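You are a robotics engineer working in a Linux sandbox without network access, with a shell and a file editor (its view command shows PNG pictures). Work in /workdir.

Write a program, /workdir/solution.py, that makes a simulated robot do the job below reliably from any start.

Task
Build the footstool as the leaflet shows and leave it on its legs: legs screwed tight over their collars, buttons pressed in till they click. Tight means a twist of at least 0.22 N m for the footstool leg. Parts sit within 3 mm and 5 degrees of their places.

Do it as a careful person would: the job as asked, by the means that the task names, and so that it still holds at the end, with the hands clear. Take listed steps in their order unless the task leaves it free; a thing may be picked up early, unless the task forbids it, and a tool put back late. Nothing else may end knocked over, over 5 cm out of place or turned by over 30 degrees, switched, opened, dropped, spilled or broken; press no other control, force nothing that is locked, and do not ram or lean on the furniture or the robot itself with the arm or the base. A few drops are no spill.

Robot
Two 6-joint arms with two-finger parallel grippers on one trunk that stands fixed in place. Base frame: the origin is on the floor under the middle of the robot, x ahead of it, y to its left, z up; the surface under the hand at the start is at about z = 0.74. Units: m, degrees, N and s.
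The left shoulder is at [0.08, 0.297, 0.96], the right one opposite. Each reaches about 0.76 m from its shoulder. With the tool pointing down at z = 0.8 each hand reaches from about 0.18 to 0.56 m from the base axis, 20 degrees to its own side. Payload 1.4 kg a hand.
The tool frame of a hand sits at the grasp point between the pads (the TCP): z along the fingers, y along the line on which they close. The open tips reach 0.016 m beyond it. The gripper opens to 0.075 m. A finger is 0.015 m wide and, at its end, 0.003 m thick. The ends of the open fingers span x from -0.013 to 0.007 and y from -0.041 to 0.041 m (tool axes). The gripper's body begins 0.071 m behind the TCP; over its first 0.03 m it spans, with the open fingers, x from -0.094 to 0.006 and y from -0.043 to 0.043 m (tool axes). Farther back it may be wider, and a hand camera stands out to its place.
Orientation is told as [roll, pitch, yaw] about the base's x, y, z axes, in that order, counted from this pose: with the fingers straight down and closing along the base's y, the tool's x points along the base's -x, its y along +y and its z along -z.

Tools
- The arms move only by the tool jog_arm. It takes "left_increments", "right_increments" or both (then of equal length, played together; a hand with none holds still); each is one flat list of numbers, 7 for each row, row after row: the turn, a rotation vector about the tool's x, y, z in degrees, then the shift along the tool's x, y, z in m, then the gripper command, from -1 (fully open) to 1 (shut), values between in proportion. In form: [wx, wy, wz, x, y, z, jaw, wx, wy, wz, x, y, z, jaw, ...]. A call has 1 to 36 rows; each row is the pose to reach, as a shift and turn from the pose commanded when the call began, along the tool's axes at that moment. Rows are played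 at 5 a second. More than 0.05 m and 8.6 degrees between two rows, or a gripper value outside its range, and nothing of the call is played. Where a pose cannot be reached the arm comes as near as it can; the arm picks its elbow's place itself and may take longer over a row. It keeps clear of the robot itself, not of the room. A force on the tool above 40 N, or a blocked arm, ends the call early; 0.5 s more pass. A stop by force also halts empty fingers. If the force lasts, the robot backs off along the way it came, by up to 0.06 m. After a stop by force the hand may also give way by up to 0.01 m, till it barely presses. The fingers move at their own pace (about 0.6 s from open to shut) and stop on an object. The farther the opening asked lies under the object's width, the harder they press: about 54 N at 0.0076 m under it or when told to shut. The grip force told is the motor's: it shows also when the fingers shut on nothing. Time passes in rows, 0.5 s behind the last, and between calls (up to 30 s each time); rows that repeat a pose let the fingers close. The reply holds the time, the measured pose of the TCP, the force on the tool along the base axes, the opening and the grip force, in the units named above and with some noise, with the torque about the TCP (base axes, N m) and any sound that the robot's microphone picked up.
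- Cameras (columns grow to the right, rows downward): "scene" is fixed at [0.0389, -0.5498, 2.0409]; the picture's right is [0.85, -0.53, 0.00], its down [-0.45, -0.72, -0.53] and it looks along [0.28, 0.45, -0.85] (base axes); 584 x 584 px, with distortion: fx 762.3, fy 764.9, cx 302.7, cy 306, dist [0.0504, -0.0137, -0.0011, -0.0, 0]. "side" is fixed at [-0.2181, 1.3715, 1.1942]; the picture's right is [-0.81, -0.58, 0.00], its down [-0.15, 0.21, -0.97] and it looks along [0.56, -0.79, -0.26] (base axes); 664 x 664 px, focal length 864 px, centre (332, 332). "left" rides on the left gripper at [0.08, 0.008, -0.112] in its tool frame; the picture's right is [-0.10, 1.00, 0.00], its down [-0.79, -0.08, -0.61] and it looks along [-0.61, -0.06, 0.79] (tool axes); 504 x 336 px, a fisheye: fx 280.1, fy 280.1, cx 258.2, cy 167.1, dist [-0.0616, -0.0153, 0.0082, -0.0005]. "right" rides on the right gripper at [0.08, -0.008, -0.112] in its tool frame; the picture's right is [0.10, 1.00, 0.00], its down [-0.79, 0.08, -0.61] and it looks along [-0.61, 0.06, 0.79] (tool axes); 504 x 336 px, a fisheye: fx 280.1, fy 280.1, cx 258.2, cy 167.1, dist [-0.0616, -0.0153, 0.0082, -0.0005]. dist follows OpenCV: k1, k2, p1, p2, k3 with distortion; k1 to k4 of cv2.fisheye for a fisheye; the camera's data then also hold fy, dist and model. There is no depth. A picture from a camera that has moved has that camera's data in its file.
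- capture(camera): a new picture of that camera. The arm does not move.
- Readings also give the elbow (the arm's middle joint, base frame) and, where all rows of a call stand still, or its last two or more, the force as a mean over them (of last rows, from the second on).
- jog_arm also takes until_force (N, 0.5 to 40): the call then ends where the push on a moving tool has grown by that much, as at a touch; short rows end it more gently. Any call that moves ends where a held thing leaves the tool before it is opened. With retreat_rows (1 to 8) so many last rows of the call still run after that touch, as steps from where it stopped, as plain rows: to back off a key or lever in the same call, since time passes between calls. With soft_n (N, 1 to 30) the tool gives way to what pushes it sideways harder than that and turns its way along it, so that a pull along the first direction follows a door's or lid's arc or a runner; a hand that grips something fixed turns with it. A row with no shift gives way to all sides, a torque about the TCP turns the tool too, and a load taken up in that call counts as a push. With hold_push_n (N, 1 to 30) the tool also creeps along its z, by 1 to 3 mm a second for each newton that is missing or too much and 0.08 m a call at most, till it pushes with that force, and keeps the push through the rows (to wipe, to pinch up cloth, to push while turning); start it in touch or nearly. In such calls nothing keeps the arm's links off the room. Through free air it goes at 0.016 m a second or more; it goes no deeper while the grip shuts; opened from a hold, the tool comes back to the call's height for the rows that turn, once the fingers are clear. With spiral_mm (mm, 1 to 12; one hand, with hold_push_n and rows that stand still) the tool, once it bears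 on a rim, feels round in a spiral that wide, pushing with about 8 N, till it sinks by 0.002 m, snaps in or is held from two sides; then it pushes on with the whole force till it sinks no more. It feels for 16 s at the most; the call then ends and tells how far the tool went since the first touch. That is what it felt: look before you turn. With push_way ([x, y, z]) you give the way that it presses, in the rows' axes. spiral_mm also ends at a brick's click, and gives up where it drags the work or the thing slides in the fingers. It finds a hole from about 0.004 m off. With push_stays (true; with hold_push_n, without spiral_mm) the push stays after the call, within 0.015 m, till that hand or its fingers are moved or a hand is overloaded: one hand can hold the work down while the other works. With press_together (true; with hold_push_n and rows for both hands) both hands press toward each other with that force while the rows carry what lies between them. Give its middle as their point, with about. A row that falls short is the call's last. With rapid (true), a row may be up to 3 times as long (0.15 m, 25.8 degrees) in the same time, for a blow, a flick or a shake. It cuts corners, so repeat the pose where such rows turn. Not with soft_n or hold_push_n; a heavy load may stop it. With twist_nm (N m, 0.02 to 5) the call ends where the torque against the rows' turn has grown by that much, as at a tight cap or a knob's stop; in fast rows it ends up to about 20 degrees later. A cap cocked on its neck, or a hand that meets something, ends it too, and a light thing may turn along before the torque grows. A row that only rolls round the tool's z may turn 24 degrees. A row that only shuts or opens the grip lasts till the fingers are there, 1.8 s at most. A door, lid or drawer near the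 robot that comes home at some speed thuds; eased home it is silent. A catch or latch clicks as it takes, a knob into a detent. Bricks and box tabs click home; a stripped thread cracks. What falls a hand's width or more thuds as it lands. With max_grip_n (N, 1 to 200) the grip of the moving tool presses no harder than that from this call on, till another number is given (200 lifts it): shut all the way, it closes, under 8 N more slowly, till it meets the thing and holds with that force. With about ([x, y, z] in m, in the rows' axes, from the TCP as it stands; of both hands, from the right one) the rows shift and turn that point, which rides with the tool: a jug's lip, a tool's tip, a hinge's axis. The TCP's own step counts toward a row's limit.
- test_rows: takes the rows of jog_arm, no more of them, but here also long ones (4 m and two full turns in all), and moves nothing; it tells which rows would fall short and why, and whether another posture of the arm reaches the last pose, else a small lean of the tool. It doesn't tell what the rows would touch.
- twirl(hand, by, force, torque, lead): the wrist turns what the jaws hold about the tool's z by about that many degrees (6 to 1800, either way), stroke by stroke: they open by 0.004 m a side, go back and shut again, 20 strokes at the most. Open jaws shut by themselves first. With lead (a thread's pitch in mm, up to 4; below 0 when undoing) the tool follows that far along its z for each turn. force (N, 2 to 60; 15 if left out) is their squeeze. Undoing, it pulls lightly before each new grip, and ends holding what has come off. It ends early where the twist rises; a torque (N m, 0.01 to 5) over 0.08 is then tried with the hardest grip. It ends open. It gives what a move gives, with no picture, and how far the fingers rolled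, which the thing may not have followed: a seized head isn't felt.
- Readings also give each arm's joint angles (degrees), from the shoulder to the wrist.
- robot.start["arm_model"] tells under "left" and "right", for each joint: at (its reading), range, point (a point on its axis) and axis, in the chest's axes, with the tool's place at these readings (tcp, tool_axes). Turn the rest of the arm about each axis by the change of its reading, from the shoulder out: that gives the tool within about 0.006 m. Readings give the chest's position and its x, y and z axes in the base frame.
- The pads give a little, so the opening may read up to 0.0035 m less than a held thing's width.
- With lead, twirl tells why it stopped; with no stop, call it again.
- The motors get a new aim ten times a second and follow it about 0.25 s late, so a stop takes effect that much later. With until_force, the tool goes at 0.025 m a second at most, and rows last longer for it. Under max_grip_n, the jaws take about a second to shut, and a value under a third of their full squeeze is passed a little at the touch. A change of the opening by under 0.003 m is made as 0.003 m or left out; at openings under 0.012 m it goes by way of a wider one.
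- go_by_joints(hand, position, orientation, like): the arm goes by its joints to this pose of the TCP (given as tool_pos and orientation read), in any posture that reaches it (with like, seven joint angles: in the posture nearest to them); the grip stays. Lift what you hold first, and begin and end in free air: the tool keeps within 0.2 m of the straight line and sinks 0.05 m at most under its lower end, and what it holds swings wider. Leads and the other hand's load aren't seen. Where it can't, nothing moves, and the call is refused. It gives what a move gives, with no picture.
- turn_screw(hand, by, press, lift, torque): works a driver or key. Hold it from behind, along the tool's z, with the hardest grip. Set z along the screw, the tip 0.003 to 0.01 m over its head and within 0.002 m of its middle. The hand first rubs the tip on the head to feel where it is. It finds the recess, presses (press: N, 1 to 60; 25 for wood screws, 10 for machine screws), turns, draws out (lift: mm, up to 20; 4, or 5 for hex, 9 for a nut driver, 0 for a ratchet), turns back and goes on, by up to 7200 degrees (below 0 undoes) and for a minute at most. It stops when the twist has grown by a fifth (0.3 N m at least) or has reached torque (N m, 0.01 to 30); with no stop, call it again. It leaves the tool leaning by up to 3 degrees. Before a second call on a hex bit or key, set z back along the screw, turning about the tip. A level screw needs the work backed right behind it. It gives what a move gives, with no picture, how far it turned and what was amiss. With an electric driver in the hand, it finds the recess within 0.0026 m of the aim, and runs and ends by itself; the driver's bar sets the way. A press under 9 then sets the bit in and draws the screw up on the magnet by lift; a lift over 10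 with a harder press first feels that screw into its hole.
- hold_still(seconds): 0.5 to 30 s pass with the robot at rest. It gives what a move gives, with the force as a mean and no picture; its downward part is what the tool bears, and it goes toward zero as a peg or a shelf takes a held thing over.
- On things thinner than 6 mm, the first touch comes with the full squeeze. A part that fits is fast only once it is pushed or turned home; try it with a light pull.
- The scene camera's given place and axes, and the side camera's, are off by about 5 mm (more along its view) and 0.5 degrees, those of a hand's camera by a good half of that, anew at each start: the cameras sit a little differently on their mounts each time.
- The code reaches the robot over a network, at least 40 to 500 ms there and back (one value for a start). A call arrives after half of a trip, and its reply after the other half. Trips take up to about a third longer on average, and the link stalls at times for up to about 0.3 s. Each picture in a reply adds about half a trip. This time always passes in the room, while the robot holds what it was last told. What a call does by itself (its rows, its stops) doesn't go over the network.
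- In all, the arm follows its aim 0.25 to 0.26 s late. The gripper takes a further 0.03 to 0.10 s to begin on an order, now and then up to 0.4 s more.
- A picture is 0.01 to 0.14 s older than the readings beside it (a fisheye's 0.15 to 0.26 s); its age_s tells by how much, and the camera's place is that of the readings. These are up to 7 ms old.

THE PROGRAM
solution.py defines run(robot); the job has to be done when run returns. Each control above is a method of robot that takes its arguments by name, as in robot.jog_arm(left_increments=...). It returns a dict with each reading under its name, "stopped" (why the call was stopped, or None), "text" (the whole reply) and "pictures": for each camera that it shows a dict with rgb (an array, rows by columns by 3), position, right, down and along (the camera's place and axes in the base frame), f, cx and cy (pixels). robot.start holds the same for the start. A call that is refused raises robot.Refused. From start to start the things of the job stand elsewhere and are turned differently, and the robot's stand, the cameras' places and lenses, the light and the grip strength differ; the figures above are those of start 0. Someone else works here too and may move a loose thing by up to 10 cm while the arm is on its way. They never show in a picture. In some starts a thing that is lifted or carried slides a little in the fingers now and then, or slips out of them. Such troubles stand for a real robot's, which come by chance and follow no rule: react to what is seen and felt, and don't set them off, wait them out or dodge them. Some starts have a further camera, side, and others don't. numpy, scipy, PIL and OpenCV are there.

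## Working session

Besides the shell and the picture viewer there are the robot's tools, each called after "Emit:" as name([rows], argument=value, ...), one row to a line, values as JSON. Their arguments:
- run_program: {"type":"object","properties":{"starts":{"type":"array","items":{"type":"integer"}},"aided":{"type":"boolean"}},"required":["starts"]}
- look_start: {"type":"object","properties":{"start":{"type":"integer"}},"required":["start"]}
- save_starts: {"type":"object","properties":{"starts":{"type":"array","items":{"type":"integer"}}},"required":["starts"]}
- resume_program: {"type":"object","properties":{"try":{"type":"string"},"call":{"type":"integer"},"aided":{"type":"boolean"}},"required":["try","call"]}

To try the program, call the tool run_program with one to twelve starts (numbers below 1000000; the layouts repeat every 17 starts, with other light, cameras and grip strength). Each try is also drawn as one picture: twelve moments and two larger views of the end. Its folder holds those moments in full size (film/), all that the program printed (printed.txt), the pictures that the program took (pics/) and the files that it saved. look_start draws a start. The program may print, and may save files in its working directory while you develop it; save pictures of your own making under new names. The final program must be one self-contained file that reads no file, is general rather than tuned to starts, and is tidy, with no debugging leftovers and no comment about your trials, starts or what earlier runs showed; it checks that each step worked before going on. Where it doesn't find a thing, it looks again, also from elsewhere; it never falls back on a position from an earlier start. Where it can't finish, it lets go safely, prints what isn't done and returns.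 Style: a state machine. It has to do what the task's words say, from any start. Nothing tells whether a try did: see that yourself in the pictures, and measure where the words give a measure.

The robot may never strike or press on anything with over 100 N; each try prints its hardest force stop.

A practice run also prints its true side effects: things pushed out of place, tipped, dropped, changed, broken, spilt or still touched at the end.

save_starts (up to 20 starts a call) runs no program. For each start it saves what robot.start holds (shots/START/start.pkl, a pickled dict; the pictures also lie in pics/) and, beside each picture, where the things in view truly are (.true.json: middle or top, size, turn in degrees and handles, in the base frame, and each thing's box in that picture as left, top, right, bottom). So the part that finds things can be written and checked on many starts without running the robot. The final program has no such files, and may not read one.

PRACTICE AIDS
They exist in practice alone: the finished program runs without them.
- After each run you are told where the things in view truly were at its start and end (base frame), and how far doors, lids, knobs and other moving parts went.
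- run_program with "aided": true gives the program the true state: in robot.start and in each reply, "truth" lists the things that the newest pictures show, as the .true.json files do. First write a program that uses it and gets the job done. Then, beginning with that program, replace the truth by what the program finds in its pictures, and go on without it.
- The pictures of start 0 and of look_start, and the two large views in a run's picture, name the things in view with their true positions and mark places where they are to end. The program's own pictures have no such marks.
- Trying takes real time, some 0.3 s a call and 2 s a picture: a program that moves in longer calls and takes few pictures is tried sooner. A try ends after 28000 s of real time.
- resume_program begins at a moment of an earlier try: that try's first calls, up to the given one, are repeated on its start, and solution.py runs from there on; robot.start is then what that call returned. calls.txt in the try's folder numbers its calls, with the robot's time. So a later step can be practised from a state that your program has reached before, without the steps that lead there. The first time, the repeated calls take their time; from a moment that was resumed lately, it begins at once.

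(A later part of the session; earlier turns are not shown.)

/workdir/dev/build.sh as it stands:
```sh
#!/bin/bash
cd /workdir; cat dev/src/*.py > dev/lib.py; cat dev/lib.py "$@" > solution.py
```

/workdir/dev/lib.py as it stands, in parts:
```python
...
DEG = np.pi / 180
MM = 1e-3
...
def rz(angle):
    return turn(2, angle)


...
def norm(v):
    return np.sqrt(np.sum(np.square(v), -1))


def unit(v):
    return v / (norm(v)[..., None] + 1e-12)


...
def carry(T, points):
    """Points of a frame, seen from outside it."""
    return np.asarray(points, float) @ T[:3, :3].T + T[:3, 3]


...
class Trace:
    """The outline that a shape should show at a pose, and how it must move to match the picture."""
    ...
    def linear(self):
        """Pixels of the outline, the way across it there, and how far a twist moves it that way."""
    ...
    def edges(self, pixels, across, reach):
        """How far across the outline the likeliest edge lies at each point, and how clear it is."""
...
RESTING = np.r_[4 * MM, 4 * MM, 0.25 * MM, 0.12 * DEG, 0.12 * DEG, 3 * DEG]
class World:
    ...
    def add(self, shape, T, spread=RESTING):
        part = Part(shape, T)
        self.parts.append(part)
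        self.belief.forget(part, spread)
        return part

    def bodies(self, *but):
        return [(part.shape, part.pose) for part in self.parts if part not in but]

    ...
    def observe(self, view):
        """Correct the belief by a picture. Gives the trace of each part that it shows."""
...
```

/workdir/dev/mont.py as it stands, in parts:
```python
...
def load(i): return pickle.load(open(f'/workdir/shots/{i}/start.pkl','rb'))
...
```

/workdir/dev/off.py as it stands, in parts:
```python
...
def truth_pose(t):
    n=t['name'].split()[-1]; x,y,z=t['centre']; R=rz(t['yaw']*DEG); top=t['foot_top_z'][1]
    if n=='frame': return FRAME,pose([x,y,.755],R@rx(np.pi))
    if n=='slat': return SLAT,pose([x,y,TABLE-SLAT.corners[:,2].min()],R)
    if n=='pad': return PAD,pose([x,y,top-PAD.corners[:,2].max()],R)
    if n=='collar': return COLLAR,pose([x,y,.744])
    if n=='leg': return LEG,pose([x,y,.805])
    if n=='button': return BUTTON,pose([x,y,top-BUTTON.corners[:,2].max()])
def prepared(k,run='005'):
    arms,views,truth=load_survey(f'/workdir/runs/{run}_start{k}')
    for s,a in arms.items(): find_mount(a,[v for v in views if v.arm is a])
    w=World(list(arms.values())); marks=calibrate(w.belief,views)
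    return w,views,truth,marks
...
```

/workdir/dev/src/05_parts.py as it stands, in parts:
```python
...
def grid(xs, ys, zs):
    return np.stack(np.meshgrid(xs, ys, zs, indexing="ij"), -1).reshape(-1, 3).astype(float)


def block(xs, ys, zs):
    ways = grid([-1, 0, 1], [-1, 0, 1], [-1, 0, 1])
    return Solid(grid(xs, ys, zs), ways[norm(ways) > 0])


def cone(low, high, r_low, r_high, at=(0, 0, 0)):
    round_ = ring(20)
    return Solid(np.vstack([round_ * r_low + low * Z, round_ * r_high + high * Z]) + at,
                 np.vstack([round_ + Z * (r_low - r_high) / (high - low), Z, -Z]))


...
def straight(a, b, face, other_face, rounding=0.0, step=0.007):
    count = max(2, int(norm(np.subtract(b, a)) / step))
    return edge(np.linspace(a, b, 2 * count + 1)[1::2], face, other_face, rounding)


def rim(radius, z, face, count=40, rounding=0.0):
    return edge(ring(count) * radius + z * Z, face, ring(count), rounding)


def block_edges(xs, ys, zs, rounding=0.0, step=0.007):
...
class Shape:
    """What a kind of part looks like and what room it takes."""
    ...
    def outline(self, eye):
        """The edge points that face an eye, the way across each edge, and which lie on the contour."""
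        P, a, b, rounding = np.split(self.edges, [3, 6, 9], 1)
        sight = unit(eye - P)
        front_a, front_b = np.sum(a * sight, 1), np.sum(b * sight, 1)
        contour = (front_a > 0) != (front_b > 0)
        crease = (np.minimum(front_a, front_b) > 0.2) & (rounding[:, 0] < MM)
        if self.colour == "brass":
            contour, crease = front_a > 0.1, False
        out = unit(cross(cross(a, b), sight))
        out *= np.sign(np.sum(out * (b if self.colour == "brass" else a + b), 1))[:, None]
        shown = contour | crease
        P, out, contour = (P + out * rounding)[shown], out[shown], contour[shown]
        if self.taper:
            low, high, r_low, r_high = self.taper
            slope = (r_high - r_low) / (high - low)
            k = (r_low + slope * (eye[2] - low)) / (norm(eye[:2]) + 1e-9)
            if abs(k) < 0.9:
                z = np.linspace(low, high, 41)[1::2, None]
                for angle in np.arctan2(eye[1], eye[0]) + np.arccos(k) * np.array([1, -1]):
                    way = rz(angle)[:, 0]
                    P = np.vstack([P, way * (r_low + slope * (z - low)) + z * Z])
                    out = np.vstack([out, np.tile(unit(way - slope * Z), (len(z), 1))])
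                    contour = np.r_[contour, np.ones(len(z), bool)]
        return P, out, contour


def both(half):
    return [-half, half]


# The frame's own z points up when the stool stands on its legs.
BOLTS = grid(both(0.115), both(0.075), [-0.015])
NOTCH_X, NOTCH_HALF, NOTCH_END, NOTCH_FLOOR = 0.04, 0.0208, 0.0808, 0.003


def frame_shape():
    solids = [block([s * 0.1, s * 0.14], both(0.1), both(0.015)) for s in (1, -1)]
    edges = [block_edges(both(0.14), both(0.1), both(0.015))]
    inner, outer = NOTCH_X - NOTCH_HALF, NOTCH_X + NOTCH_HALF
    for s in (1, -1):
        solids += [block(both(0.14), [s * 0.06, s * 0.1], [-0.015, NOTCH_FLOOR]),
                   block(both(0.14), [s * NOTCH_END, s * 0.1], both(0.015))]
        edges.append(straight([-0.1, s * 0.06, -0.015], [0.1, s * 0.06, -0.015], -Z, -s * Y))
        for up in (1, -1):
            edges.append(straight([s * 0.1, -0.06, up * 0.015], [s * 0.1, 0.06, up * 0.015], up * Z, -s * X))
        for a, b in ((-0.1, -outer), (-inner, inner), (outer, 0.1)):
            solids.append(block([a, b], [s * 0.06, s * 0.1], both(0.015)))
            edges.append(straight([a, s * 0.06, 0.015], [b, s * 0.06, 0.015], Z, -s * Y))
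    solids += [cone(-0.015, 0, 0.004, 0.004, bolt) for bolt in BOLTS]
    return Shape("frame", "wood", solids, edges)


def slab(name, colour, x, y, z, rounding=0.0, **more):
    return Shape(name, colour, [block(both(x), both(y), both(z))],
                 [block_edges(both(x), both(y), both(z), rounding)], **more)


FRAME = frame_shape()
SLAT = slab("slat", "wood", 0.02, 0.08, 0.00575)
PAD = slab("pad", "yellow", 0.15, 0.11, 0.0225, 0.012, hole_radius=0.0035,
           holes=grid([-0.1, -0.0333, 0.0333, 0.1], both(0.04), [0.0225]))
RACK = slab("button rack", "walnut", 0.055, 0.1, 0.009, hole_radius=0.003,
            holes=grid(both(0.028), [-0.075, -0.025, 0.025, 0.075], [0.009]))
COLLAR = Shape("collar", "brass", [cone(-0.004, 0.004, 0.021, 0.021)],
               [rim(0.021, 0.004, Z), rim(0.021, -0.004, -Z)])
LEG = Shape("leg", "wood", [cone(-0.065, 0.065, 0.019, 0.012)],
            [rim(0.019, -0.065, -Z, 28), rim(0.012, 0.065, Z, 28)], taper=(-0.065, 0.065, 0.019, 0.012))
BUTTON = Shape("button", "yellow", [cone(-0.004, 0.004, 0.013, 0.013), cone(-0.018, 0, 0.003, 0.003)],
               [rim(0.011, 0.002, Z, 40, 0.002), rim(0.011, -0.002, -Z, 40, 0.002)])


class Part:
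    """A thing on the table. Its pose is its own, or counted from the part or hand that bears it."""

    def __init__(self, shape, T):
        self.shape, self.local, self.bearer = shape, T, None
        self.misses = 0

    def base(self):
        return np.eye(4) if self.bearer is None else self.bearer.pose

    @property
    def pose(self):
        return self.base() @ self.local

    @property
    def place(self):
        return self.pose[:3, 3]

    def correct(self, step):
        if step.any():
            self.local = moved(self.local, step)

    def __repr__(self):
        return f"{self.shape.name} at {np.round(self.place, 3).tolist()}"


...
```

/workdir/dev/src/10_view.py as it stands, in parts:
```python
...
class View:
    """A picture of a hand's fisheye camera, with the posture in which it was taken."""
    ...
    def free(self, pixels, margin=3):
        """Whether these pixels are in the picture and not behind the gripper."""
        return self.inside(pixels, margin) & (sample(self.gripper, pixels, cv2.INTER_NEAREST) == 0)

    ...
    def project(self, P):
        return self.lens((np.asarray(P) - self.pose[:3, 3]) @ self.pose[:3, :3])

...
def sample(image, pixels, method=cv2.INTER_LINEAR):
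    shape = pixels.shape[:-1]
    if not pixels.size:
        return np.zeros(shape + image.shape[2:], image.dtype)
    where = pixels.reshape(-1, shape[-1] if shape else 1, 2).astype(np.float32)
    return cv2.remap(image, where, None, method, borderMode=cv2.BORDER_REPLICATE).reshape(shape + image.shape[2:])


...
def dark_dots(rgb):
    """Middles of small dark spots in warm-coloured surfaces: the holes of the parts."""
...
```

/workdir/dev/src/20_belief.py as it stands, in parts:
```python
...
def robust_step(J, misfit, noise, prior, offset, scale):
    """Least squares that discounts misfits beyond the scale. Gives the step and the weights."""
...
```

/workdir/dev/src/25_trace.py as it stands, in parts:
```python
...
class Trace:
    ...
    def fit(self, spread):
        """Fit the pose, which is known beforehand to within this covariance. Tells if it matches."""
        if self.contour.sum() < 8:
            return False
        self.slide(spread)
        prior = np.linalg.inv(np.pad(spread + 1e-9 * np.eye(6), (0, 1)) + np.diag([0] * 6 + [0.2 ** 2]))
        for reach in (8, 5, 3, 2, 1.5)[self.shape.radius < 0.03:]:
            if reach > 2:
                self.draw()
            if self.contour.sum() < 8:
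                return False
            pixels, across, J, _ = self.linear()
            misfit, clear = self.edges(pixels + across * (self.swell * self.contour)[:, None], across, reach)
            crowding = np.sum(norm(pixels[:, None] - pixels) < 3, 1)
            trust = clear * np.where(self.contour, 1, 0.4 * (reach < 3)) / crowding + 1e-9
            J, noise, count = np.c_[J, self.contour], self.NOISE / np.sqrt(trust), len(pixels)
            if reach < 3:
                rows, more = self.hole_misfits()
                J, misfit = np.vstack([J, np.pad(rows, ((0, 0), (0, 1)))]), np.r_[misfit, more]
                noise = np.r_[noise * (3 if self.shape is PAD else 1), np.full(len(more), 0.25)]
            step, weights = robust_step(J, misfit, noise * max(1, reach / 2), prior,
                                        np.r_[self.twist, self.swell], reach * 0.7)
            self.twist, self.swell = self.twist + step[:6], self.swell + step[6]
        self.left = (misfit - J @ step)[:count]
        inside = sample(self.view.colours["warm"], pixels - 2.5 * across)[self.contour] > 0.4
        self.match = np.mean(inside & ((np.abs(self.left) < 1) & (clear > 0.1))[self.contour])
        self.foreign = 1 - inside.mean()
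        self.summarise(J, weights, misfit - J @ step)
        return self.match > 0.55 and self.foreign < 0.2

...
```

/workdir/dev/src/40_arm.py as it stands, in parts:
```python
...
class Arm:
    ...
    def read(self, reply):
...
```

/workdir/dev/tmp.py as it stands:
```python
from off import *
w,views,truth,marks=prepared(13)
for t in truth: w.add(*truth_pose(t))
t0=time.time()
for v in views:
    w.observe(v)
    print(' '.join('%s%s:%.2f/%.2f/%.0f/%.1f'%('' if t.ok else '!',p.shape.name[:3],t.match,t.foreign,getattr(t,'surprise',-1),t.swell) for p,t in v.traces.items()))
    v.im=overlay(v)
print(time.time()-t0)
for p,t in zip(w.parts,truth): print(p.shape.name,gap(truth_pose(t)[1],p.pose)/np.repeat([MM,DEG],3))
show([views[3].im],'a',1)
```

View /workdir/view/a.png

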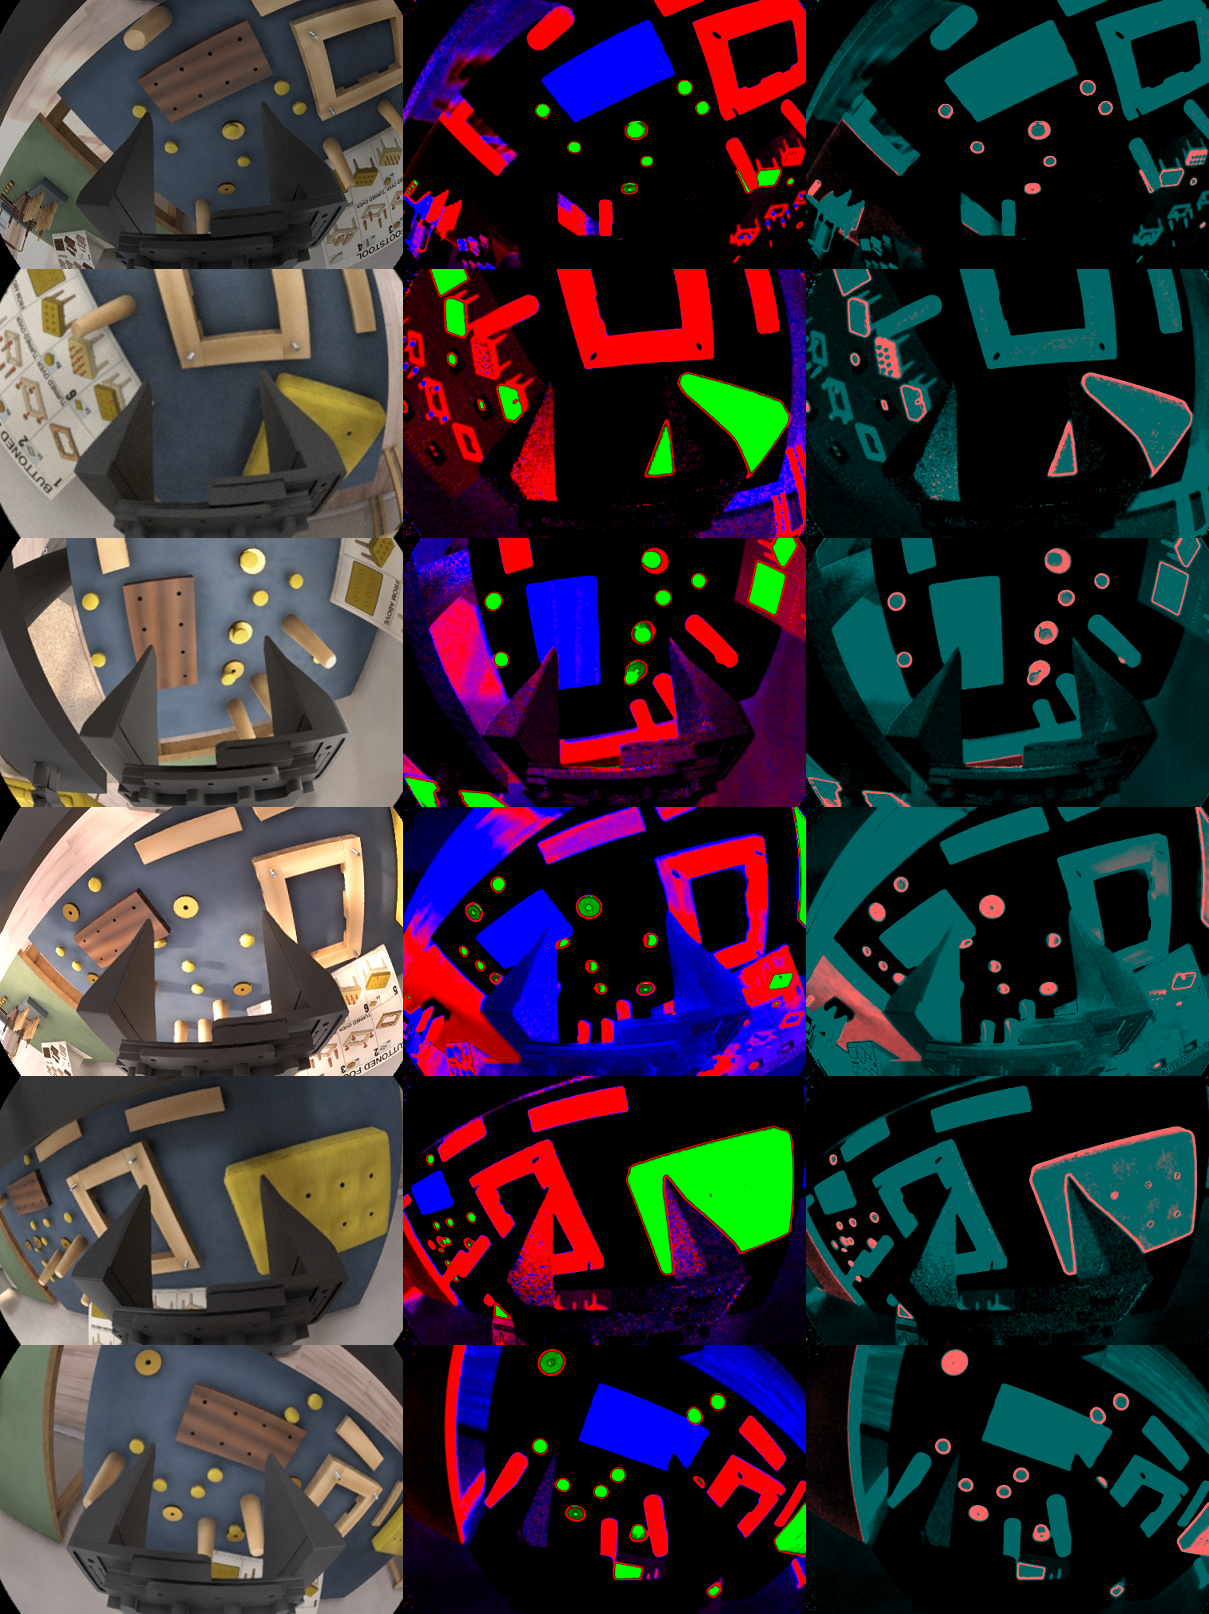

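```bash
cd /workdir/dev && sed -i 's/(8, 5, 3, 2, 1.5)\[self.shape.radius < 0.03:\]/(8, 5, 3, 2, 1.5) if self.shape.radius > 0.03 else (4, 3, 2, 1.5)/' src/25_trace.py && ./build.sh && python tmp.py
```

```text
fra:0.87/0.00/12/-0.2 sla:1.00/0.00/1/-0.1 pad:0.94/0.00/2/0.0 leg:1.00/0.00/8/0.5 leg:1.00/0.00/7/0.4 leg:1.00/0.00/6/0.3 but:0.93/0.00/2/-0.1 but:1.00/0.00/1/-0.1 but:0.88/0.00/1/-0.1 but:1.00/0.00/2/-0.2 col:1.00/0.00/1/0.1 col:1.00/0.00/0/0.0
fra:1.00/0.00/1/-0.4 sla:1.00/0.00/5/-0.2 leg:0.99/0.00/19/0.6 leg:0.85/0.00/10/0.6 leg:0.89/0.00/14/0.6 but:0.80/0.00/3/-0.2 but:1.00/0.00/1/-0.1 but:0.93/0.00/2/-0.2 but:0.95/0.00/2/-0.1 col:1.00/0.00/2/0.1 col:1.00/0.00/0/0.0 col:0.88/0.00/0/0.0 col:1.00/0.00/0/0.0
fra:1.00/0.00/1/-0.0 leg:0.91/0.00/17/0.5 leg:0.95/0.00/18/0.6 leg:0.93/0.00/9/0.4 but:0.97/0.00/4/-0.1 but:1.00/0.00/2/-0.1 but:0.90/0.00/2/-0.1 col:1.00/0.00/1/-0.0
fra:0.96/0.02/6/-0.8 sla:0.97/0.00/6/-0.2 pad:0.92/0.00/33/0.1
fra:0.96/0.02/3/-0.6 sla:1.00/0.00/7/0.2 sla:0.88/0.00/7/-0.1 !pad:0.22/0.00/-1/0.2 leg:1.00/0.00/4/0.2 but:0.85/0.00/3/-0.1
fra:0.94/0.00/4/-0.5 sla:0.93/0.00/11/-0.2 pad:0.79/0.00/2/0.1
!pad:0.51/0.00/-1/0.2
fra:1.00/0.00/17/-0.7 pad:0.65/0.00/26/0.4
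fra:0.93/0.03/7/-0.8 sla:1.00/0.00/2/-0.1 sla:1.00/0.00/2/-0.0 !pad:0.34/0.00/-1/0.1 leg:1.00/0.00/15/0.3 leg:1.00/0.00/11/0.2 leg:0.97/0.00/3/-0.0 but:1.00/0.00/8/-0.2 but:1.00/0.00/1/-0.1 but:1.00/0.00/2/-0.1 col:1.00/0.00/0/0.1 col:1.00/0.00/1/0.1 col:1.00/0.00/2/0.1 col:1.00/0.00/1/0.1
fra:0.98/0.02/2/-0.8 sla:0.91/0.00/2/-0.2 sla:1.00/0.00/4/-0.2 pad:0.71/0.00/3/0.1 leg:1.00/0.00/12/0.4 leg:0.88/0.00/22/0.4 but:1.00/0.00/1/-0.0
fra:0.99/0.01/14/-0.8 leg:0.76/0.00/4/0.2 leg:0.85/0.00/15/0.6 col:1.00/0.00/1/0.1
leg:1.00/0.00/7/0.4 leg:0.94/0.00/10/0.4 leg:0.93/0.00/10/0.5 leg:1.00/0.00/6/0.3 but:0.88/0.00/3/-0.1 but:1.00/0.00/1/0.0 but:1.00/0.00/2/-0.1 col:1.00/0.00/1/0.1 col:1.00/0.00/1/0.1
leg:0.99/0.00/19/0.5 col:1.00/0.00/2/0.1 col:1.00/0.00/1/0.1
fra:0.96/0.01/2/-0.7 sla:0.90/0.00/5/-0.1 leg:0.92/0.00/3/-0.1 leg:1.00/0.00/1/-0.0 leg:0.98/0.00/7/0.3 but:1.00/0.00/5/-0.2 but:1.00/0.00/2/-0.1 but:1.00/0.00/3/-0.2 but:0.88/0.00/4/-0.1 col:1.00/0.00/1/0.1 col:1.00/0.00/1/0.1
leg:1.00/0.00/1/0.1 leg:0.98/0.00/4/0.3 leg:0.99/0.00/16/0.5 but:1.00/0.00/5/-0.1 col:1.00/0.00/2/0.0 col:1.00/0.00/1/0.0 col:1.00/0.00/1/0.1 col:1.00/0.00/1/0.1
fra:0.96/0.02/20/-0.6 sla:1.00/0.00/1/-0.2 leg:1.00/0.00/4/0.1 leg:0.97/0.00/8/0.4 leg:0.98/0.00/8/0.2 but:1.00/0.00/4/-0.2 but:1.00/0.00/2/-0.1 but:1.00/0.00/1/-0.0 col:1.00/0.00/0/0.0 col:1.00/0.00/1/0.0 col:1.00/0.00/1/0.1
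1.3115100860595703
frame [-0.14  0.42 -1.43  0.03  0.14 -0.3 ]
collar [ 0.11  0.26 -0.01  0.   -0.02 -0.  ]
collar [ 0.38  0.63 -0.04 -0.   -0.   -0.  ]
collar [ 0.64  0.18  0.02 -0.   -0.01  0.  ]
collar [ 0.12 -0.2   0.02  0.   -0.01  0.  ]
slat [-0.67  0.9   0.41  0.01  0.03 -0.24]
slat [-0.42 -0.3   0.51 -0.01  0.01 -0.4 ]
pad [-0.86 -1.93  0.17  0.03 -0.04 -0.54]
leg [ 0.01 -0.16  0.19 -0.07 -0.02 -0.37]
leg [ 0.55  0.08  0.54 -0.03 -0.18  0.16]
leg [ 0.73 -0.38  0.41  0.02  0.01 -0.  ]
leg [ 0.14  0.49  0.13 -0.03  0.08 -0.05]
button [-0.05 -0.04 -0.19  0.01  0.    0.01]
button [-0.04  0.5  -0.19  0.    0.   -0.02]
button [ 0.01 -0.25 -0.2   0.    0.   -0.01]
button [ 0.4  -0.33 -0.28  0.   -0.    0.02]
```

View /workdir/view/a.png

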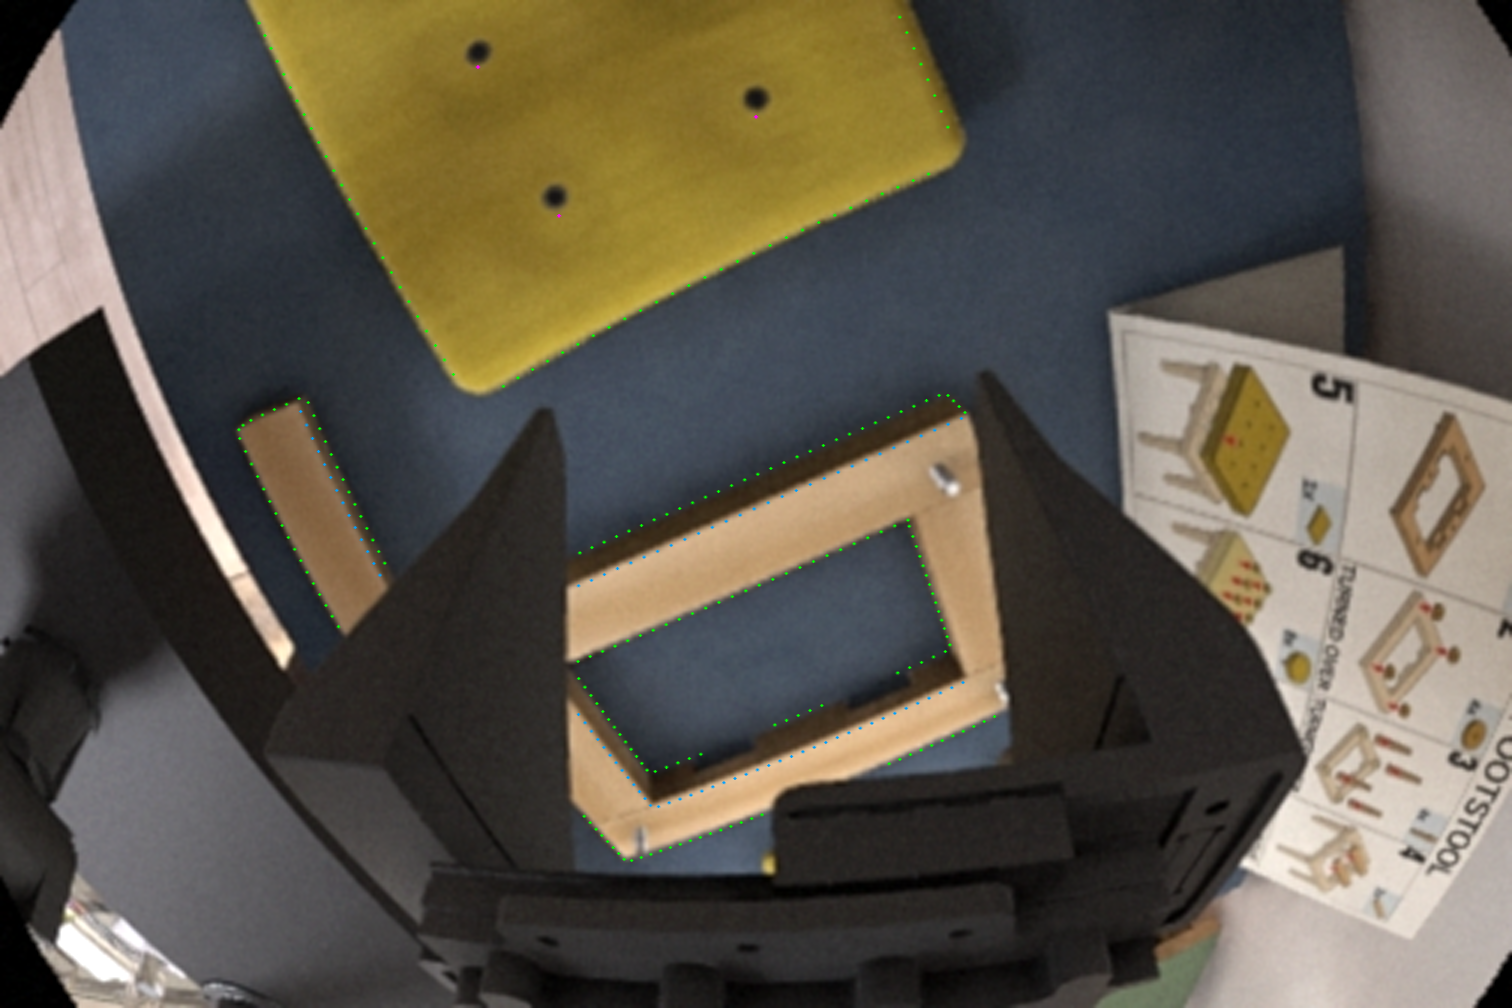

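```bash
cd /workdir/dev && cat > dims.py <<'E'
from off import *
import collections
G=collections.defaultdict(list); keep=[]
lib.RESTING[2]=0.05*MM
for k in (0,2,3,6,7,8,10,11,12,13,14,16):
    w,views,truth,marks=prepared(k)
    for t in truth:
        if not t['tilt']: w.add(*truth_pose(t))
    fr=w.parts[0]
    D=np.array([m.place for m in marks if m.kind=='dot' and abs(m.place[2]-.759)<.007 and abs(m.place[1]-fr.place[1]+.32)<.15])
    best=None
    for d in D:
        for h in RACK.holes:
            for yaw in np.arange(-12,13,2)*DEG:
                T=pose(np.r_[(d-rz(yaw)@h)[:2],.749],rz(yaw)); e=np.minimum(norm(carry(T,RACK.holes)[:,None,:2]-D[:,:2]).min(1),.012).sum()
                if best is None or e<best[0]: best=(e,T)
    if best: w.add(RACK,best[1])
    for v in views: w.observe(v)
    for v in views:
        seen=w.observe(v)
        keep.append((k,v.rgb.astype(np.uint8),v.gripper,v.pose,v.focal,v.centre,v.bulge,{p.shape.name:p.pose for p in w.parts if p in v.traces and p.shape in (FRAME,PAD,RACK)}))
        for p,t in v.traces.items():
            if not t.ok and p.shape not in(PAD,RACK): continue
            t=Trace(v,p.shape,p.pose,w.bodies(p))
            if len(t.points)<8: continue
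            px,ac,J,_=t.linear(); m,c=t.edges(px,ac,3 if p.shape in (PAD,RACK) else 2)
            g=J[:,:3]@p.pose[:3,:3]
            for P,o,gi,mi,ci,co in zip(t.points,t.out,g,m,c,t.contour):
                if ci<.5: continue
                E=p.shape.edges; i=norm(E[:,:3]+o*E[:,9:]-P).argmin(); e=E[i]
                if norm(e[:3]+o*e[9]-P)>1e-4:
                    G[(p.shape.name,'side',int(round(P[2]/.026))*26)].append([gi@o,0,0,mi])
                else:
                    a,b=e[3:6],e[6:9]
                    if abs(b[2])>.5: a,b=b,a
                    G[(p.shape.name,int(a[2]),round(e[:3]@a*1e3,1),round(e[:3]@b*1e3,1))].append([gi@a,gi@b,gi@o*co,mi])
for key in sorted(G,key=str):
    A=np.array(G[key])
    if len(A)<60: continue
    o=[]
    for n in (2,3):
        x,wt=robust_step(A[:,:n],A[:,3],.5,np.eye(n)*1e3,np.zeros(n),1.); o+=[x*1e3,round(np.median(abs(A[:,3]-A[:,:n]@x)),2)]
    print(*key,len(A),*o)
pickle.dump(keep,open('keep.pkl','wb'))
E
sed -i 's/0\.015\b/0.013/g' src/05_parts.py; sed -i 's/\[x,y,.755\]/[x,y,TABLE+FRAME.corners[:,2].max()]/' off.py; ./build.sh; time python dims.py
```

```text
button rack -1 9.0 100.0 940 [-0.23 -1.76] 0.41 [-1.96 -5.2   3.74] 0.41
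button rack -1 9.0 55.0 934 [-3.15 -0.82] 0.57 [-2.04  4.66 -5.52] 0.56
button rack 0 55.0 100.0 201 [-1.06 -2.12] 0.61 [-1.4  -2.44  0.43] 0.63
button rack 1 9.0 100.0 2030 [-0.17 -1.32] 0.32 [-0.63 -1.69  0.56] 0.31
button rack 1 9.0 55.0 2479 [ 0.84 -0.69] 0.49 [ 0.38 -0.96  0.4 ] 0.49
button -1 2.0 11.0 4813 [-0.17 -0.14] 0.31 [-1.69 -3.83  3.88] 0.3
button 1 2.0 11.0 5230 [-1.58  0.18] 0.19 [-0.66  2.11 -2.08] 0.19
collar 1 4.0 21.0 10271 [-0.03  0.2 ] 0.17 [-0.04 -0.15  0.31] 0.17
frame -1 13.0 -100.0 2363 [-1.12  0.1 ] 0.19 [-1.46 -0.15  0.37] 0.18
frame -1 13.0 -60.0 3907 [-0.9   0.21] 0.16 [-1.12  0.04  0.25] 0.16
frame -1 13.0 100.0 5304 [-0.78  0.31] 0.15 [-0.63  0.41 -0.16] 0.15
frame -1 13.0 140.0 3564 [-0.84  0.19] 0.15 [-0.88  0.16  0.05] 0.15
frame 0 140.0 100.0 442 [ 0.01 -0.05] 0.25 [ 0.16  0.12 -0.2 ] 0.25
frame 1 13.0 -100.0 1591 [-0.54 -0.14] 0.16 [-1.42 -1.57  1.6 ] 0.16
frame 1 13.0 -60.0 1214 [ 0.04 -0.35] 0.21 [ 0.93  1.22 -1.75] 0.2
frame 1 13.0 100.0 2532 [ 0.03 -0.12] 0.17 [ 0.49  0.91 -1.1 ] 0.16
frame 1 13.0 140.0 1649 [-0.42 -0.05] 0.17 [ 0.34  1.39 -1.58] 0.17
leg side -26 2127 [1.02 0.  ] 0.15 [1.02 0.   0.  ] 0.15
leg side -52 2157 [1.06 0.  ] 0.19 [1.06 0.   0.  ] 0.19
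leg side 0 2064 [0.86 0.  ] 0.16 [0.86 0.   0.  ] 0.16
leg side 26 1953 [0.69 0.  ] 0.17 [0.69 0.   0.  ] 0.17
leg side 52 1782 [0.54 0.  ] 0.19 [0.54 0.   0.  ] 0.19
leg -1 65.0 19.0 3533 [-0.67  0.4 ] 0.19 [-2.36 -2.96  3.65] 0.18
leg 1 65.0 12.0 4412 [ 0.51 -0.66] 0.41 [-0.73 -2.11  1.86] 0.37
pad -1 10.5 138.0 896 [ 4.6  -0.19] 0.52 [ 1.35 -6.52  6.85] 0.51
pad -1 10.5 98.0 1296 [2.82 1.17] 0.49 [ 4.14  3.51 -2.57] 0.49
pad 0 138.0 98.0 145 [-0.1  -0.02] 0.63 [-0.63 -0.48  0.64] 0.62
pad 1 10.5 138.0 1233 [ 4.2  -0.66] 0.64 [ 0.12 -7.7   7.74] 0.62
pad 1 10.5 98.0 1820 [3.67 0.15] 0.46 [-0.2  -6.55  7.5 ] 0.43
slat -1 5.8 20.0 2313 [-0.78 -0.47] 0.25 [-2.84 -6.28  6.02] 0.26
slat -1 5.8 80.0 489 [-0.61 -0.52] 0.25 [-3.01 -5.98  5.78] 0.25
slat 0 20.0 80.0 483 [-0.42 -0.65] 0.28 [-1.55 -1.69  1.4 ] 0.27
slat 1 5.8 20.0 3847 [-0.7   0.03] 0.16 [-0.77 -0.01  0.07] 0.16
slat 1 5.8 80.0 958 [-0.36  0.13] 0.2 [-0.02  0.38 -0.38] 0.2
real	0m41.073s
user	0m40.157s
sys	0m0.888s
```

```bash
cd /workdir/dev && python - <<'E'
p='src/05_parts.py'; s=open(p).read()
a=s.index("# The frame's own z"); b=s.index("class Part:")
s=s[:a]+'''# The frame's own z points up when the stool stands on its legs.
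FRAME_HALF = 0.0125
BOLT_LENGTH = 0.02
BOLTS = grid(both(0.115), both(0.075), [-FRAME_HALF])
NOTCH_X, NOTCH_HALF, NOTCH_END, NOTCH_FLOOR = 0.05, 0.0208, 0.0808, 0.0005


def frame_shape():
    thick, bevel = both(FRAME_HALF), 0.8 * MM
    x, y, z = 0.1 + bevel, 0.06 + bevel, FRAME_HALF - bevel
    solids = [block([s * 0.1, s * 0.14], both(0.1), thick) for s in (1, -1)]
    edges = [block_edges(both(0.1403), both(0.1003), thick, bevel)]
    inner, outer = NOTCH_X - NOTCH_HALF, NOTCH_X + NOTCH_HALF
    for s in (1, -1):
        solids += [block(both(0.14), [s * 0.06, s * 0.1], [-FRAME_HALF, NOTCH_FLOOR]),
                   block(both(0.14), [s * NOTCH_END, s * 0.1], thick)]
        edges.append(straight([-0.1, s * y, -z], [0.1, s * y, -z], -Z, -s * Y, bevel))
        for up in (1, -1):
            edges.append(straight([s * x, -0.06, up * z], [s * x, 0.06, up * z], up * Z, -s * X, bevel))
        for a, b in ((-0.1, -outer), (-inner, inner), (outer, 0.1)):
            solids.append(block([a, b], [s * 0.06, s * 0.1], thick))
            edges.append(straight([a, s * y, z], [b, s * y, z], Z, -s * Y, bevel))
    solids += [cone(-BOLT_LENGTH, 0, 0.004, 0.004, bolt) for bolt in BOLTS]
    return Shape("frame", "wood", solids, edges)


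def slab(name, colour, x, y, z, rounding, **more):
    return Shape(name, colour, [block(both(x), both(y), both(z))],
                 [block_edges(both(x), both(y), both(z), rounding)], **more)


FRAME = frame_shape()
SLAT = slab("slat", "wood", 0.0202, 0.0802, 0.0055, 1.2 * MM)
PAD = slab("pad", "yellow", 0.15, 0.11, 0.0225, 0.006, hole_radius=0.0035,
           holes=grid([-0.09, -0.03, 0.03, 0.09], both(0.04), [0.0225]))
RACK = slab("button rack", "walnut", 0.0545, 0.099, 0.009, 1.2 * MM, hole_radius=0.003,
            holes=grid(both(0.028), [-0.075, -0.025, 0.025, 0.075], [0.009]))
COLLAR = Shape("collar", "brass", [cone(-0.004, 0.004, 0.021, 0.021)],
               [rim(0.0211, 0.004, Z), rim(0.0211, -0.004, -Z)])
LEG = Shape("leg", "wood", [cone(-0.065, 0.065, 0.02, 0.0125)],
            [rim(0.0168, -0.062, -Z, 28, 0.003), rim(0.0096, 0.062, Z, 28, 0.003)],
            taper=(-0.065, 0.065, 0.02, 0.0125))
BUTTON = Shape("button", "yellow", [cone(-0.004, 0.004, 0.013, 0.013), cone(-0.018, 0, 0.003, 0.003)],
               [rim(0.0111, 0.0005, Z, 40, 0.002), rim(0.0109, -0.002, -Z, 40, 0.002)])


'''+s[b:]
s=s.replace("crease = (np.minimum(front_a, front_b) > 0.2) & (rounding[:, 0] < MM)","crease = (np.minimum(front_a, front_b) > 0.2) & (rounding[:, 0] < 1.5 * MM)")
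s=s.replace("P, out, contour = (P + out * rounding)[shown], out[shown], contour[shown]","P = P + np.where(contour[:, None], out, unit(a + b)) * rounding\n        P, out, contour = P[shown], out[shown], contour[shown]")
open(p,'w').write(s)
E
./build.sh; sed -i 's/>1e-4:/>1e-4 and p.shape is LEG:/' dims.py; python dims.py | cut -d'[' -f1,2
cat > mosaic.py <<'E'
from off import *
keep=pickle.load(open('keep.pkl','rb'))
def mos(name,P,n,c=.5,far=.42,sym=True):
    S=0;W=1e-9
    for k,rgb,gr,T,f,ce,bu,poses in keep:
        if name not in poses: continue
        v=View.__new__(View); v.rgb=rgb.astype(np.float32); v.gripper=gr; v.pose=T; v.focal=f; v.centre=ce; v.bulge=bu
        for yaw in (0,np.pi):
            A=poses[name]@pose(R=rz(yaw)); Q=carry(A,P); u=v.project(Q); d=T[:3,3]-Q
            w=v.free(u)*(unit(d)@(A[:3,:3]@n)>c)*(norm(d)<far)/norm(d)**4
            S=S+sample(v.rgb,u,cv2.INTER_CUBIC)*w[...,None]; W=W+w[...,None]
    return S/W
def plane(o,a,b,na,nb,st): return np.array(o)+np.arange(na)[None,:,None]*st*np.array(a)+np.arange(nb)[:,None,None]*st*np.array(b)
def ticks(im,n):
    im=im.copy(); im[::n,::n]=(255,0,0); im[1::n,::n]=(255,0,0); im[::n,1::n]=(255,0,0); return im
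if __name__=='__main__':
    a=ticks(mos('pad',plane([0,0,.0225],X,Y,640,480,.00025),Z),40)
    b=ticks(mos('button rack',plane([0,0,.009],Y,X,640,480,.00025),Z),40)
    c=ticks(np.hstack([mos('frame',plane([.1,.06,z],X,Y,320,320,.000125),-Z,.8) for z in (-.0125,-.0325)]),80)
    d=ticks(mos('frame',plane([0,.06,-.03],X,Z,640,320,.0002),-Y,.55,.5)*1.6,50)
    cv2.imwrite('../view/a.png',np.clip(np.vstack([np.hstack([a,b]),np.hstack([c,d])]),0,255)[...,::-1].astype(np.uint8))
    for im in (a,b): print(dark_dots(cv2.resize(im,None,fx=.25,fy=.25,interpolation=cv2.INTER_AREA).astype(np.float32))+.375)
E
python mosaic.py
```

```text
button rack -1 7.8 53.3 952 [-2.52 -0.68] 0.91 
button rack -1 7.8 97.8 983 [ 0.24 -0.94] 0.29 
button rack 0 53.3 97.8 223 [-0.84 -1.13] 0.72 
button rack 1 7.8 53.3 2668 [ 0.24 -0.72] 0.69 
button rack 1 7.8 97.8 2084 [ 0.13 -0.5 ] 0.24 
button -1 2.0 10.9 5043 [-0.27  0.06] 0.29 
button 1 0.5 11.1 5501 [-0.64  0.08] 0.18 
collar 1 4.0 21.1 10430 [-0.08  0.1 ] 0.15 
frame -1 11.7 -100.8 2375 [-0.43  0.19] 0.18 
frame -1 11.7 -60.8 3890 [-0.36  0.3 ] 0.15 
frame -1 11.7 139.5 3517 [-0.11  0.19] 0.14 
frame -1 11.7 99.5 5162 [-0.15  0.31] 0.14 
frame 0 139.5 99.5 438 [-0.05 -0.06] 0.23 
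frame 1 11.7 -100.8 1598 [ 0.14 -0.1 ] 0.15 
frame 1 11.7 -60.8 1411 [ 0.67 -0.18] 0.17 
frame 1 11.7 139.5 1663 [ 0.19 -0.09] 0.14 
frame 1 11.7 99.5 2458 [ 0.7  -0.18] 0.18 
leg side -26 2148 [0.17 0.  ] 0.14 
leg side -52 2163 [0.12 0.  ] 0.16 
leg side 0 2074 [0.12 0.  ] 0.14 
leg side 26 1958 [0.06 0.  ] 0.15 
leg side 52 1786 [-0.01  0.  ] 0.16 
leg -1 62.0 16.8 3631 [ 0.3  -0.06] 0.16 
leg 1 62.0 9.6 2965 [ 0.58 -0.31] 0.2 
pad -1 16.5 104.0 1343 [1.97 0.37] 0.29 
pad -1 16.5 144.0 938 [ 2.02 -0.49] 0.27 
pad 0 144.0 104.0 290 [-1.99 -1.05] 0.42 
pad 1 16.5 104.0 1995 [0.45 0.09] 0.28 
pad 1 16.5 144.0 1311 [ 1.2  -0.64] 0.41 
slat -1 4.3 19.0 2389 [ 0.2  -0.57] 0.26 
slat -1 4.3 79.0 507 [ 0.36 -0.52] 0.23 
slat 0 19.0 79.0 495 [-0.4  -0.52] 0.25 
slat 1 4.3 19.0 3875 [-0.4   0.04] 0.17 
slat 1 4.3 79.0 968 [-0.16  0.17] 0.2 
[[31.77 39.82]
 [95.11 39.69]]
[[75.21 28.97]
 [25.18 30.37]]
```

View /workdir/view/a.png

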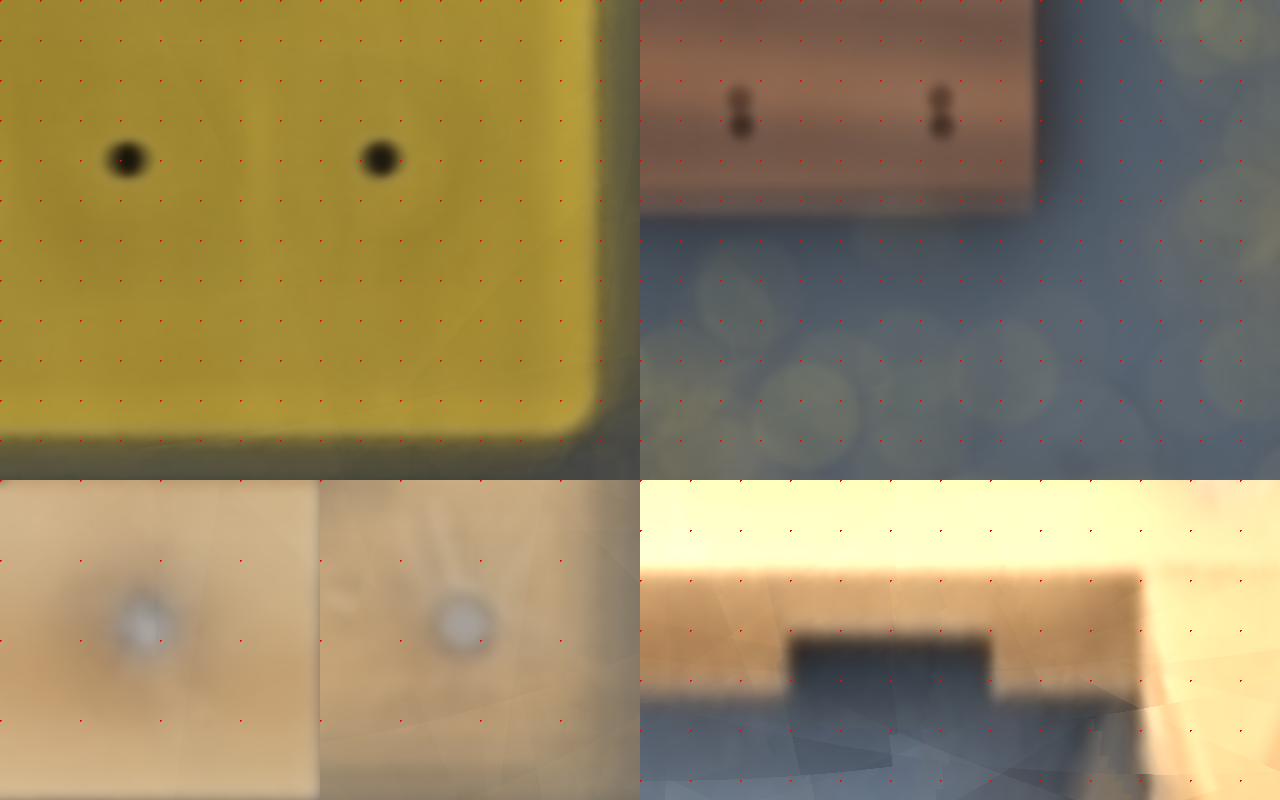

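```bash
cd /workdir/dev && python - <<'E'
p='src/05_parts.py'; s=open(p).read()
s=s.replace("both(0.115), both(0.075)","both(0.118), both(0.078)")
s=s.replace("0.05, 0.0208, 0.0808, 0.0005","0.05, 0.0205, 0.0805, 0.0005")
s=s.replace('''PAD = slab("pad", "yellow", 0.15, 0.11, 0.0225, 0.006, hole_radius=0.0035,
           holes=grid([-0.09, -0.03, 0.03, 0.09], both(0.04), [0.0225]))
RACK = slab("button rack", "walnut", 0.0545, 0.099, 0.009, 1.2 * MM, hole_radius=0.003,
            holes=grid(both(0.028), [-0.075, -0.025, 0.025, 0.075], [0.009]))''','''PAD = slab("pad", "yellow", 0.1495, 0.11, 0.0235, 0.005, hole_radius=0.0045,
           holes=grid(np.linspace(-0.095, 0.095, 4), both(0.04), [0.0235]))
RACK = slab("button rack", "walnut", 0.0532, 0.0985, 0.009, 1.2 * MM)''')
s=s.replace("0.0202, 0.0802, 0.0055, 1.2 * MM","0.02, 0.08, 0.0055, 1.2 * MM")
s=s.replace("rim(0.0096, 0.062, Z, 28, 0.003)","rim(0.0095, 0.0623, Z, 28, 0.003)").replace("rim(0.0111, 0.0005, Z","rim(0.0111, 0.0, Z")
open(p,'w').write(s)
E
./build.sh; cat > tmp.py <<'E'
from off import *
for k in (0,3):
    o=pickle.load(open(f'../runs/005_start{k}/fine.pkl','rb'))
    for i,(q0,q,aim,q1) in enumerate(o):
        if i%3==0: print('want',(q-q0)/DEG,'got',(q1-q0)/DEG,'lead',(aim-q1)/DEG)
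        elif i<9: print('     ',(q-q0)/DEG,'got',(q1-q0)/DEG,'lead',(aim-q1)/DEG)
    print()
E
python tmp.py
```

```text
want [-0.08 -0.02 -0.42  0.44 -0.    0.08] got [-0.22 -0.16 -0.22  0.46  0.09 -0.09] lead [-0.12 -0.96 -1.19  0.65  0.58  0.87]
      [ 0.13  0.14 -0.19 -0.03 -0.09  0.17] got [ 0.19  0.21 -0.13 -0.22 -0.31  0.11] lead [ 0.2   1.04 -1.06 -0.49 -0.47  0.77]
      [-0.05 -0.06 -0.06  0.19  0.21  0.07] got [-0.2  -0.13 -0.05  0.24  0.2   0.1 ] lead [-0.11 -1.04 -1.01  0.63  0.69  0.67]
want [-0.27 -0.08 -0.14  0.22 -0.    0.27] got [-0.11 -0.01 -0.04  0.16 -0.    0.3 ] lead [-0.41 -1.18 -1.1   0.74  0.68  0.66]
      [-0.16 -0.08 -0.1   0.06 -0.   -0.04] got [ 0.01  0.   -0.02  0.19  0.   -0.2 ] lead [-0.42 -1.18 -1.08  0.55  0.68 -0.53]
      [-0.17 -0.08 -0.08 -0.13 -0.    0.17] got [-0.01 -0.04 -0.12 -0.16 -0.    0.11] lead [-0.41 -1.14 -0.96 -0.65  0.68  0.76]
want [ 0.23  1.07 -0.95 -0.12  0.   -0.23] got [ 0.28  1.07 -0.72 -0.48  0.19 -0.39] lead [ 0.2   1.1  -1.24 -0.33  0.49 -0.54]
      [-0.05  0.   -0.24  0.35 -0.19  0.16] got [-0.28 -0.01 -0.    0.37 -0.19  0.29] lead [-0.02  1.11 -1.23  0.66 -0.68  0.57]
      [ 0.23  0.01 -0.23 -0.02  0.   -0.13] got [ 0.33  0.11 -0.31 -0.18 -0.25 -0.41] lead [ 0.15  1.   -0.92 -0.52 -0.43 -0.42]
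want [-0.11 -0.93  1.29 -0.35  0.02  0.11] got [ 0.01 -0.3   1.4  -0.47  0.05  0.04] lead [-0.37 -1.74  0.89 -0.56  0.57  0.78]
want [ 0.19 -1.41  2.83 -1.41 -0.03 -0.19] got [ 0.31 -1.39  3.51 -1.91 -0.18 -0.2 ] lead [ 0.14 -1.12  0.32 -0.18 -0.53 -0.69]
want [-0.15 -0.53  0.94 -0.41  0.02  0.15] got [-0.27 -0.27  1.21 -0.49  0.31  0.19] lead [-0.13 -1.36  0.74 -0.61  0.39  0.66]
want [ 0.37  0.46 -0.61  0.14 -0.12 -0.35] got [ 0.22  0.26 -0.22 -0.12 -0.22 -0.27] lead [ 0.4   1.3  -1.39  0.94 -0.58 -0.78]
want [-0.38  0.84 -1.53  0.7   0.13  0.36] got [-0.33  0.67 -1.3   0.53  0.18  0.14] lead [-0.31  1.27 -1.22  0.85  0.63  0.92]
want [-0.04  0.69 -0.55 -0.14  0.01  0.04] got [-0.04  0.63 -0.3  -0.33  0.3   0.08] lead [-0.25  1.16 -1.25 -0.48  0.39  0.66]

want [-0.08 -0.02 -0.42  0.44 -0.    0.08] got [-0.29 -0.05 -0.34  0.7  -0.01  0.13] lead [-0.04 -1.07 -1.08  0.42  0.49  0.65]
      [ 0.21  0.03 -0.08 -0.26  0.01 -0.05] got [ 0.29  0.12 -0.05 -0.47 -0.   -0.19] lead [ 0.17  1.01 -1.03 -0.47  0.5  -0.56]
      [-0.08 -0.09 -0.03  0.21  0.01  0.14] got [-0.25 -0.11 -0.01  0.21  0.01  0.12] lead [-0.08 -1.07 -1.02  0.68  0.5   0.73]
want [-0.27 -0.08 -0.14  0.22 -0.    0.27] got [-0.1  -0.01 -0.12  0.37 -0.    0.4 ] lead [-0.42 -1.17 -1.02  0.53  0.5   0.57]
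      [-0.17 -0.07 -0.02 -0.15 -0.   -0.13] got [-0.05 -0.04 -0.07 -0.21  0.19 -0.12] lead [-0.37 -1.12 -0.94 -0.62  0.3  -0.72]
      [-0.12 -0.02  0.06  0.06 -0.19 -0.02] got [ 0.01 -0.12  0.61  0.12 -0.3  -0.31] lead [-0.38 -1.    0.44  0.61 -0.58 -0.41]
want [ 0.24  1.07 -0.95 -0.13  0.01 -0.24] got [ 0.3   1.49 -1.03 -0.3  -0.01 -0.46] lead [ 0.19  0.68 -0.92 -0.51 -0.56 -0.48]
      [-0.06 -0.42  0.08  0.17  0.02  0.22] got [-0.27 -0.49  0.72  0.1   0.02  0.14] lead [-0.05 -1.03  0.37  0.75 -0.57  0.78]
      [ 0.2   0.07 -0.63  0.07 -0.01  0.08] got [ 0.29  0.14 -0.37  0.1  -0.1   0.  ] lead [ 0.16  1.03 -1.26  0.65 -0.47  0.78]
want [-0.11 -0.93  1.28 -0.35  0.02  0.11] got [ 0.   -0.62  1.6  -0.39  0.02  0.  ] lead [-0.36 -1.42  0.69 -0.64  0.68  0.81]
want [ 0.2  -1.41  2.82 -1.41 -0.03 -0.19] got [ 0.37 -1.4   3.48 -1.61 -0.27 -0.42] lead [ 0.08 -1.1   0.34 -0.48 -0.44 -0.48]
want [-0.15 -0.53  0.95 -0.41  0.02  0.15] got [-0.05 -0.52  1.59 -0.62 -0.02 -0.01] lead [-0.34 -1.11  0.36 -0.47  0.73  0.86]
want [ 0.37  0.46 -0.61  0.13 -0.12 -0.35] got [ 0.37  0.35 -0.7   0.43 -0.3  -0.38] lead [ 0.26  1.21 -0.91  0.39 -0.5  -0.67]
want [-0.38  0.84 -1.53  0.7   0.12  0.36] got [-0.33  0.61 -1.39  0.5   0.17  0.26] lead [-0.3   1.33 -1.13  0.88  0.63  0.8 ]
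want [-0.04  0.69 -0.56 -0.13  0.01  0.04] got [ 0.02  0.54 -0.4  -0.21 -0.09  0.09] lead [-0.31  1.25 -1.16 -0.6   0.45  0.65]
```

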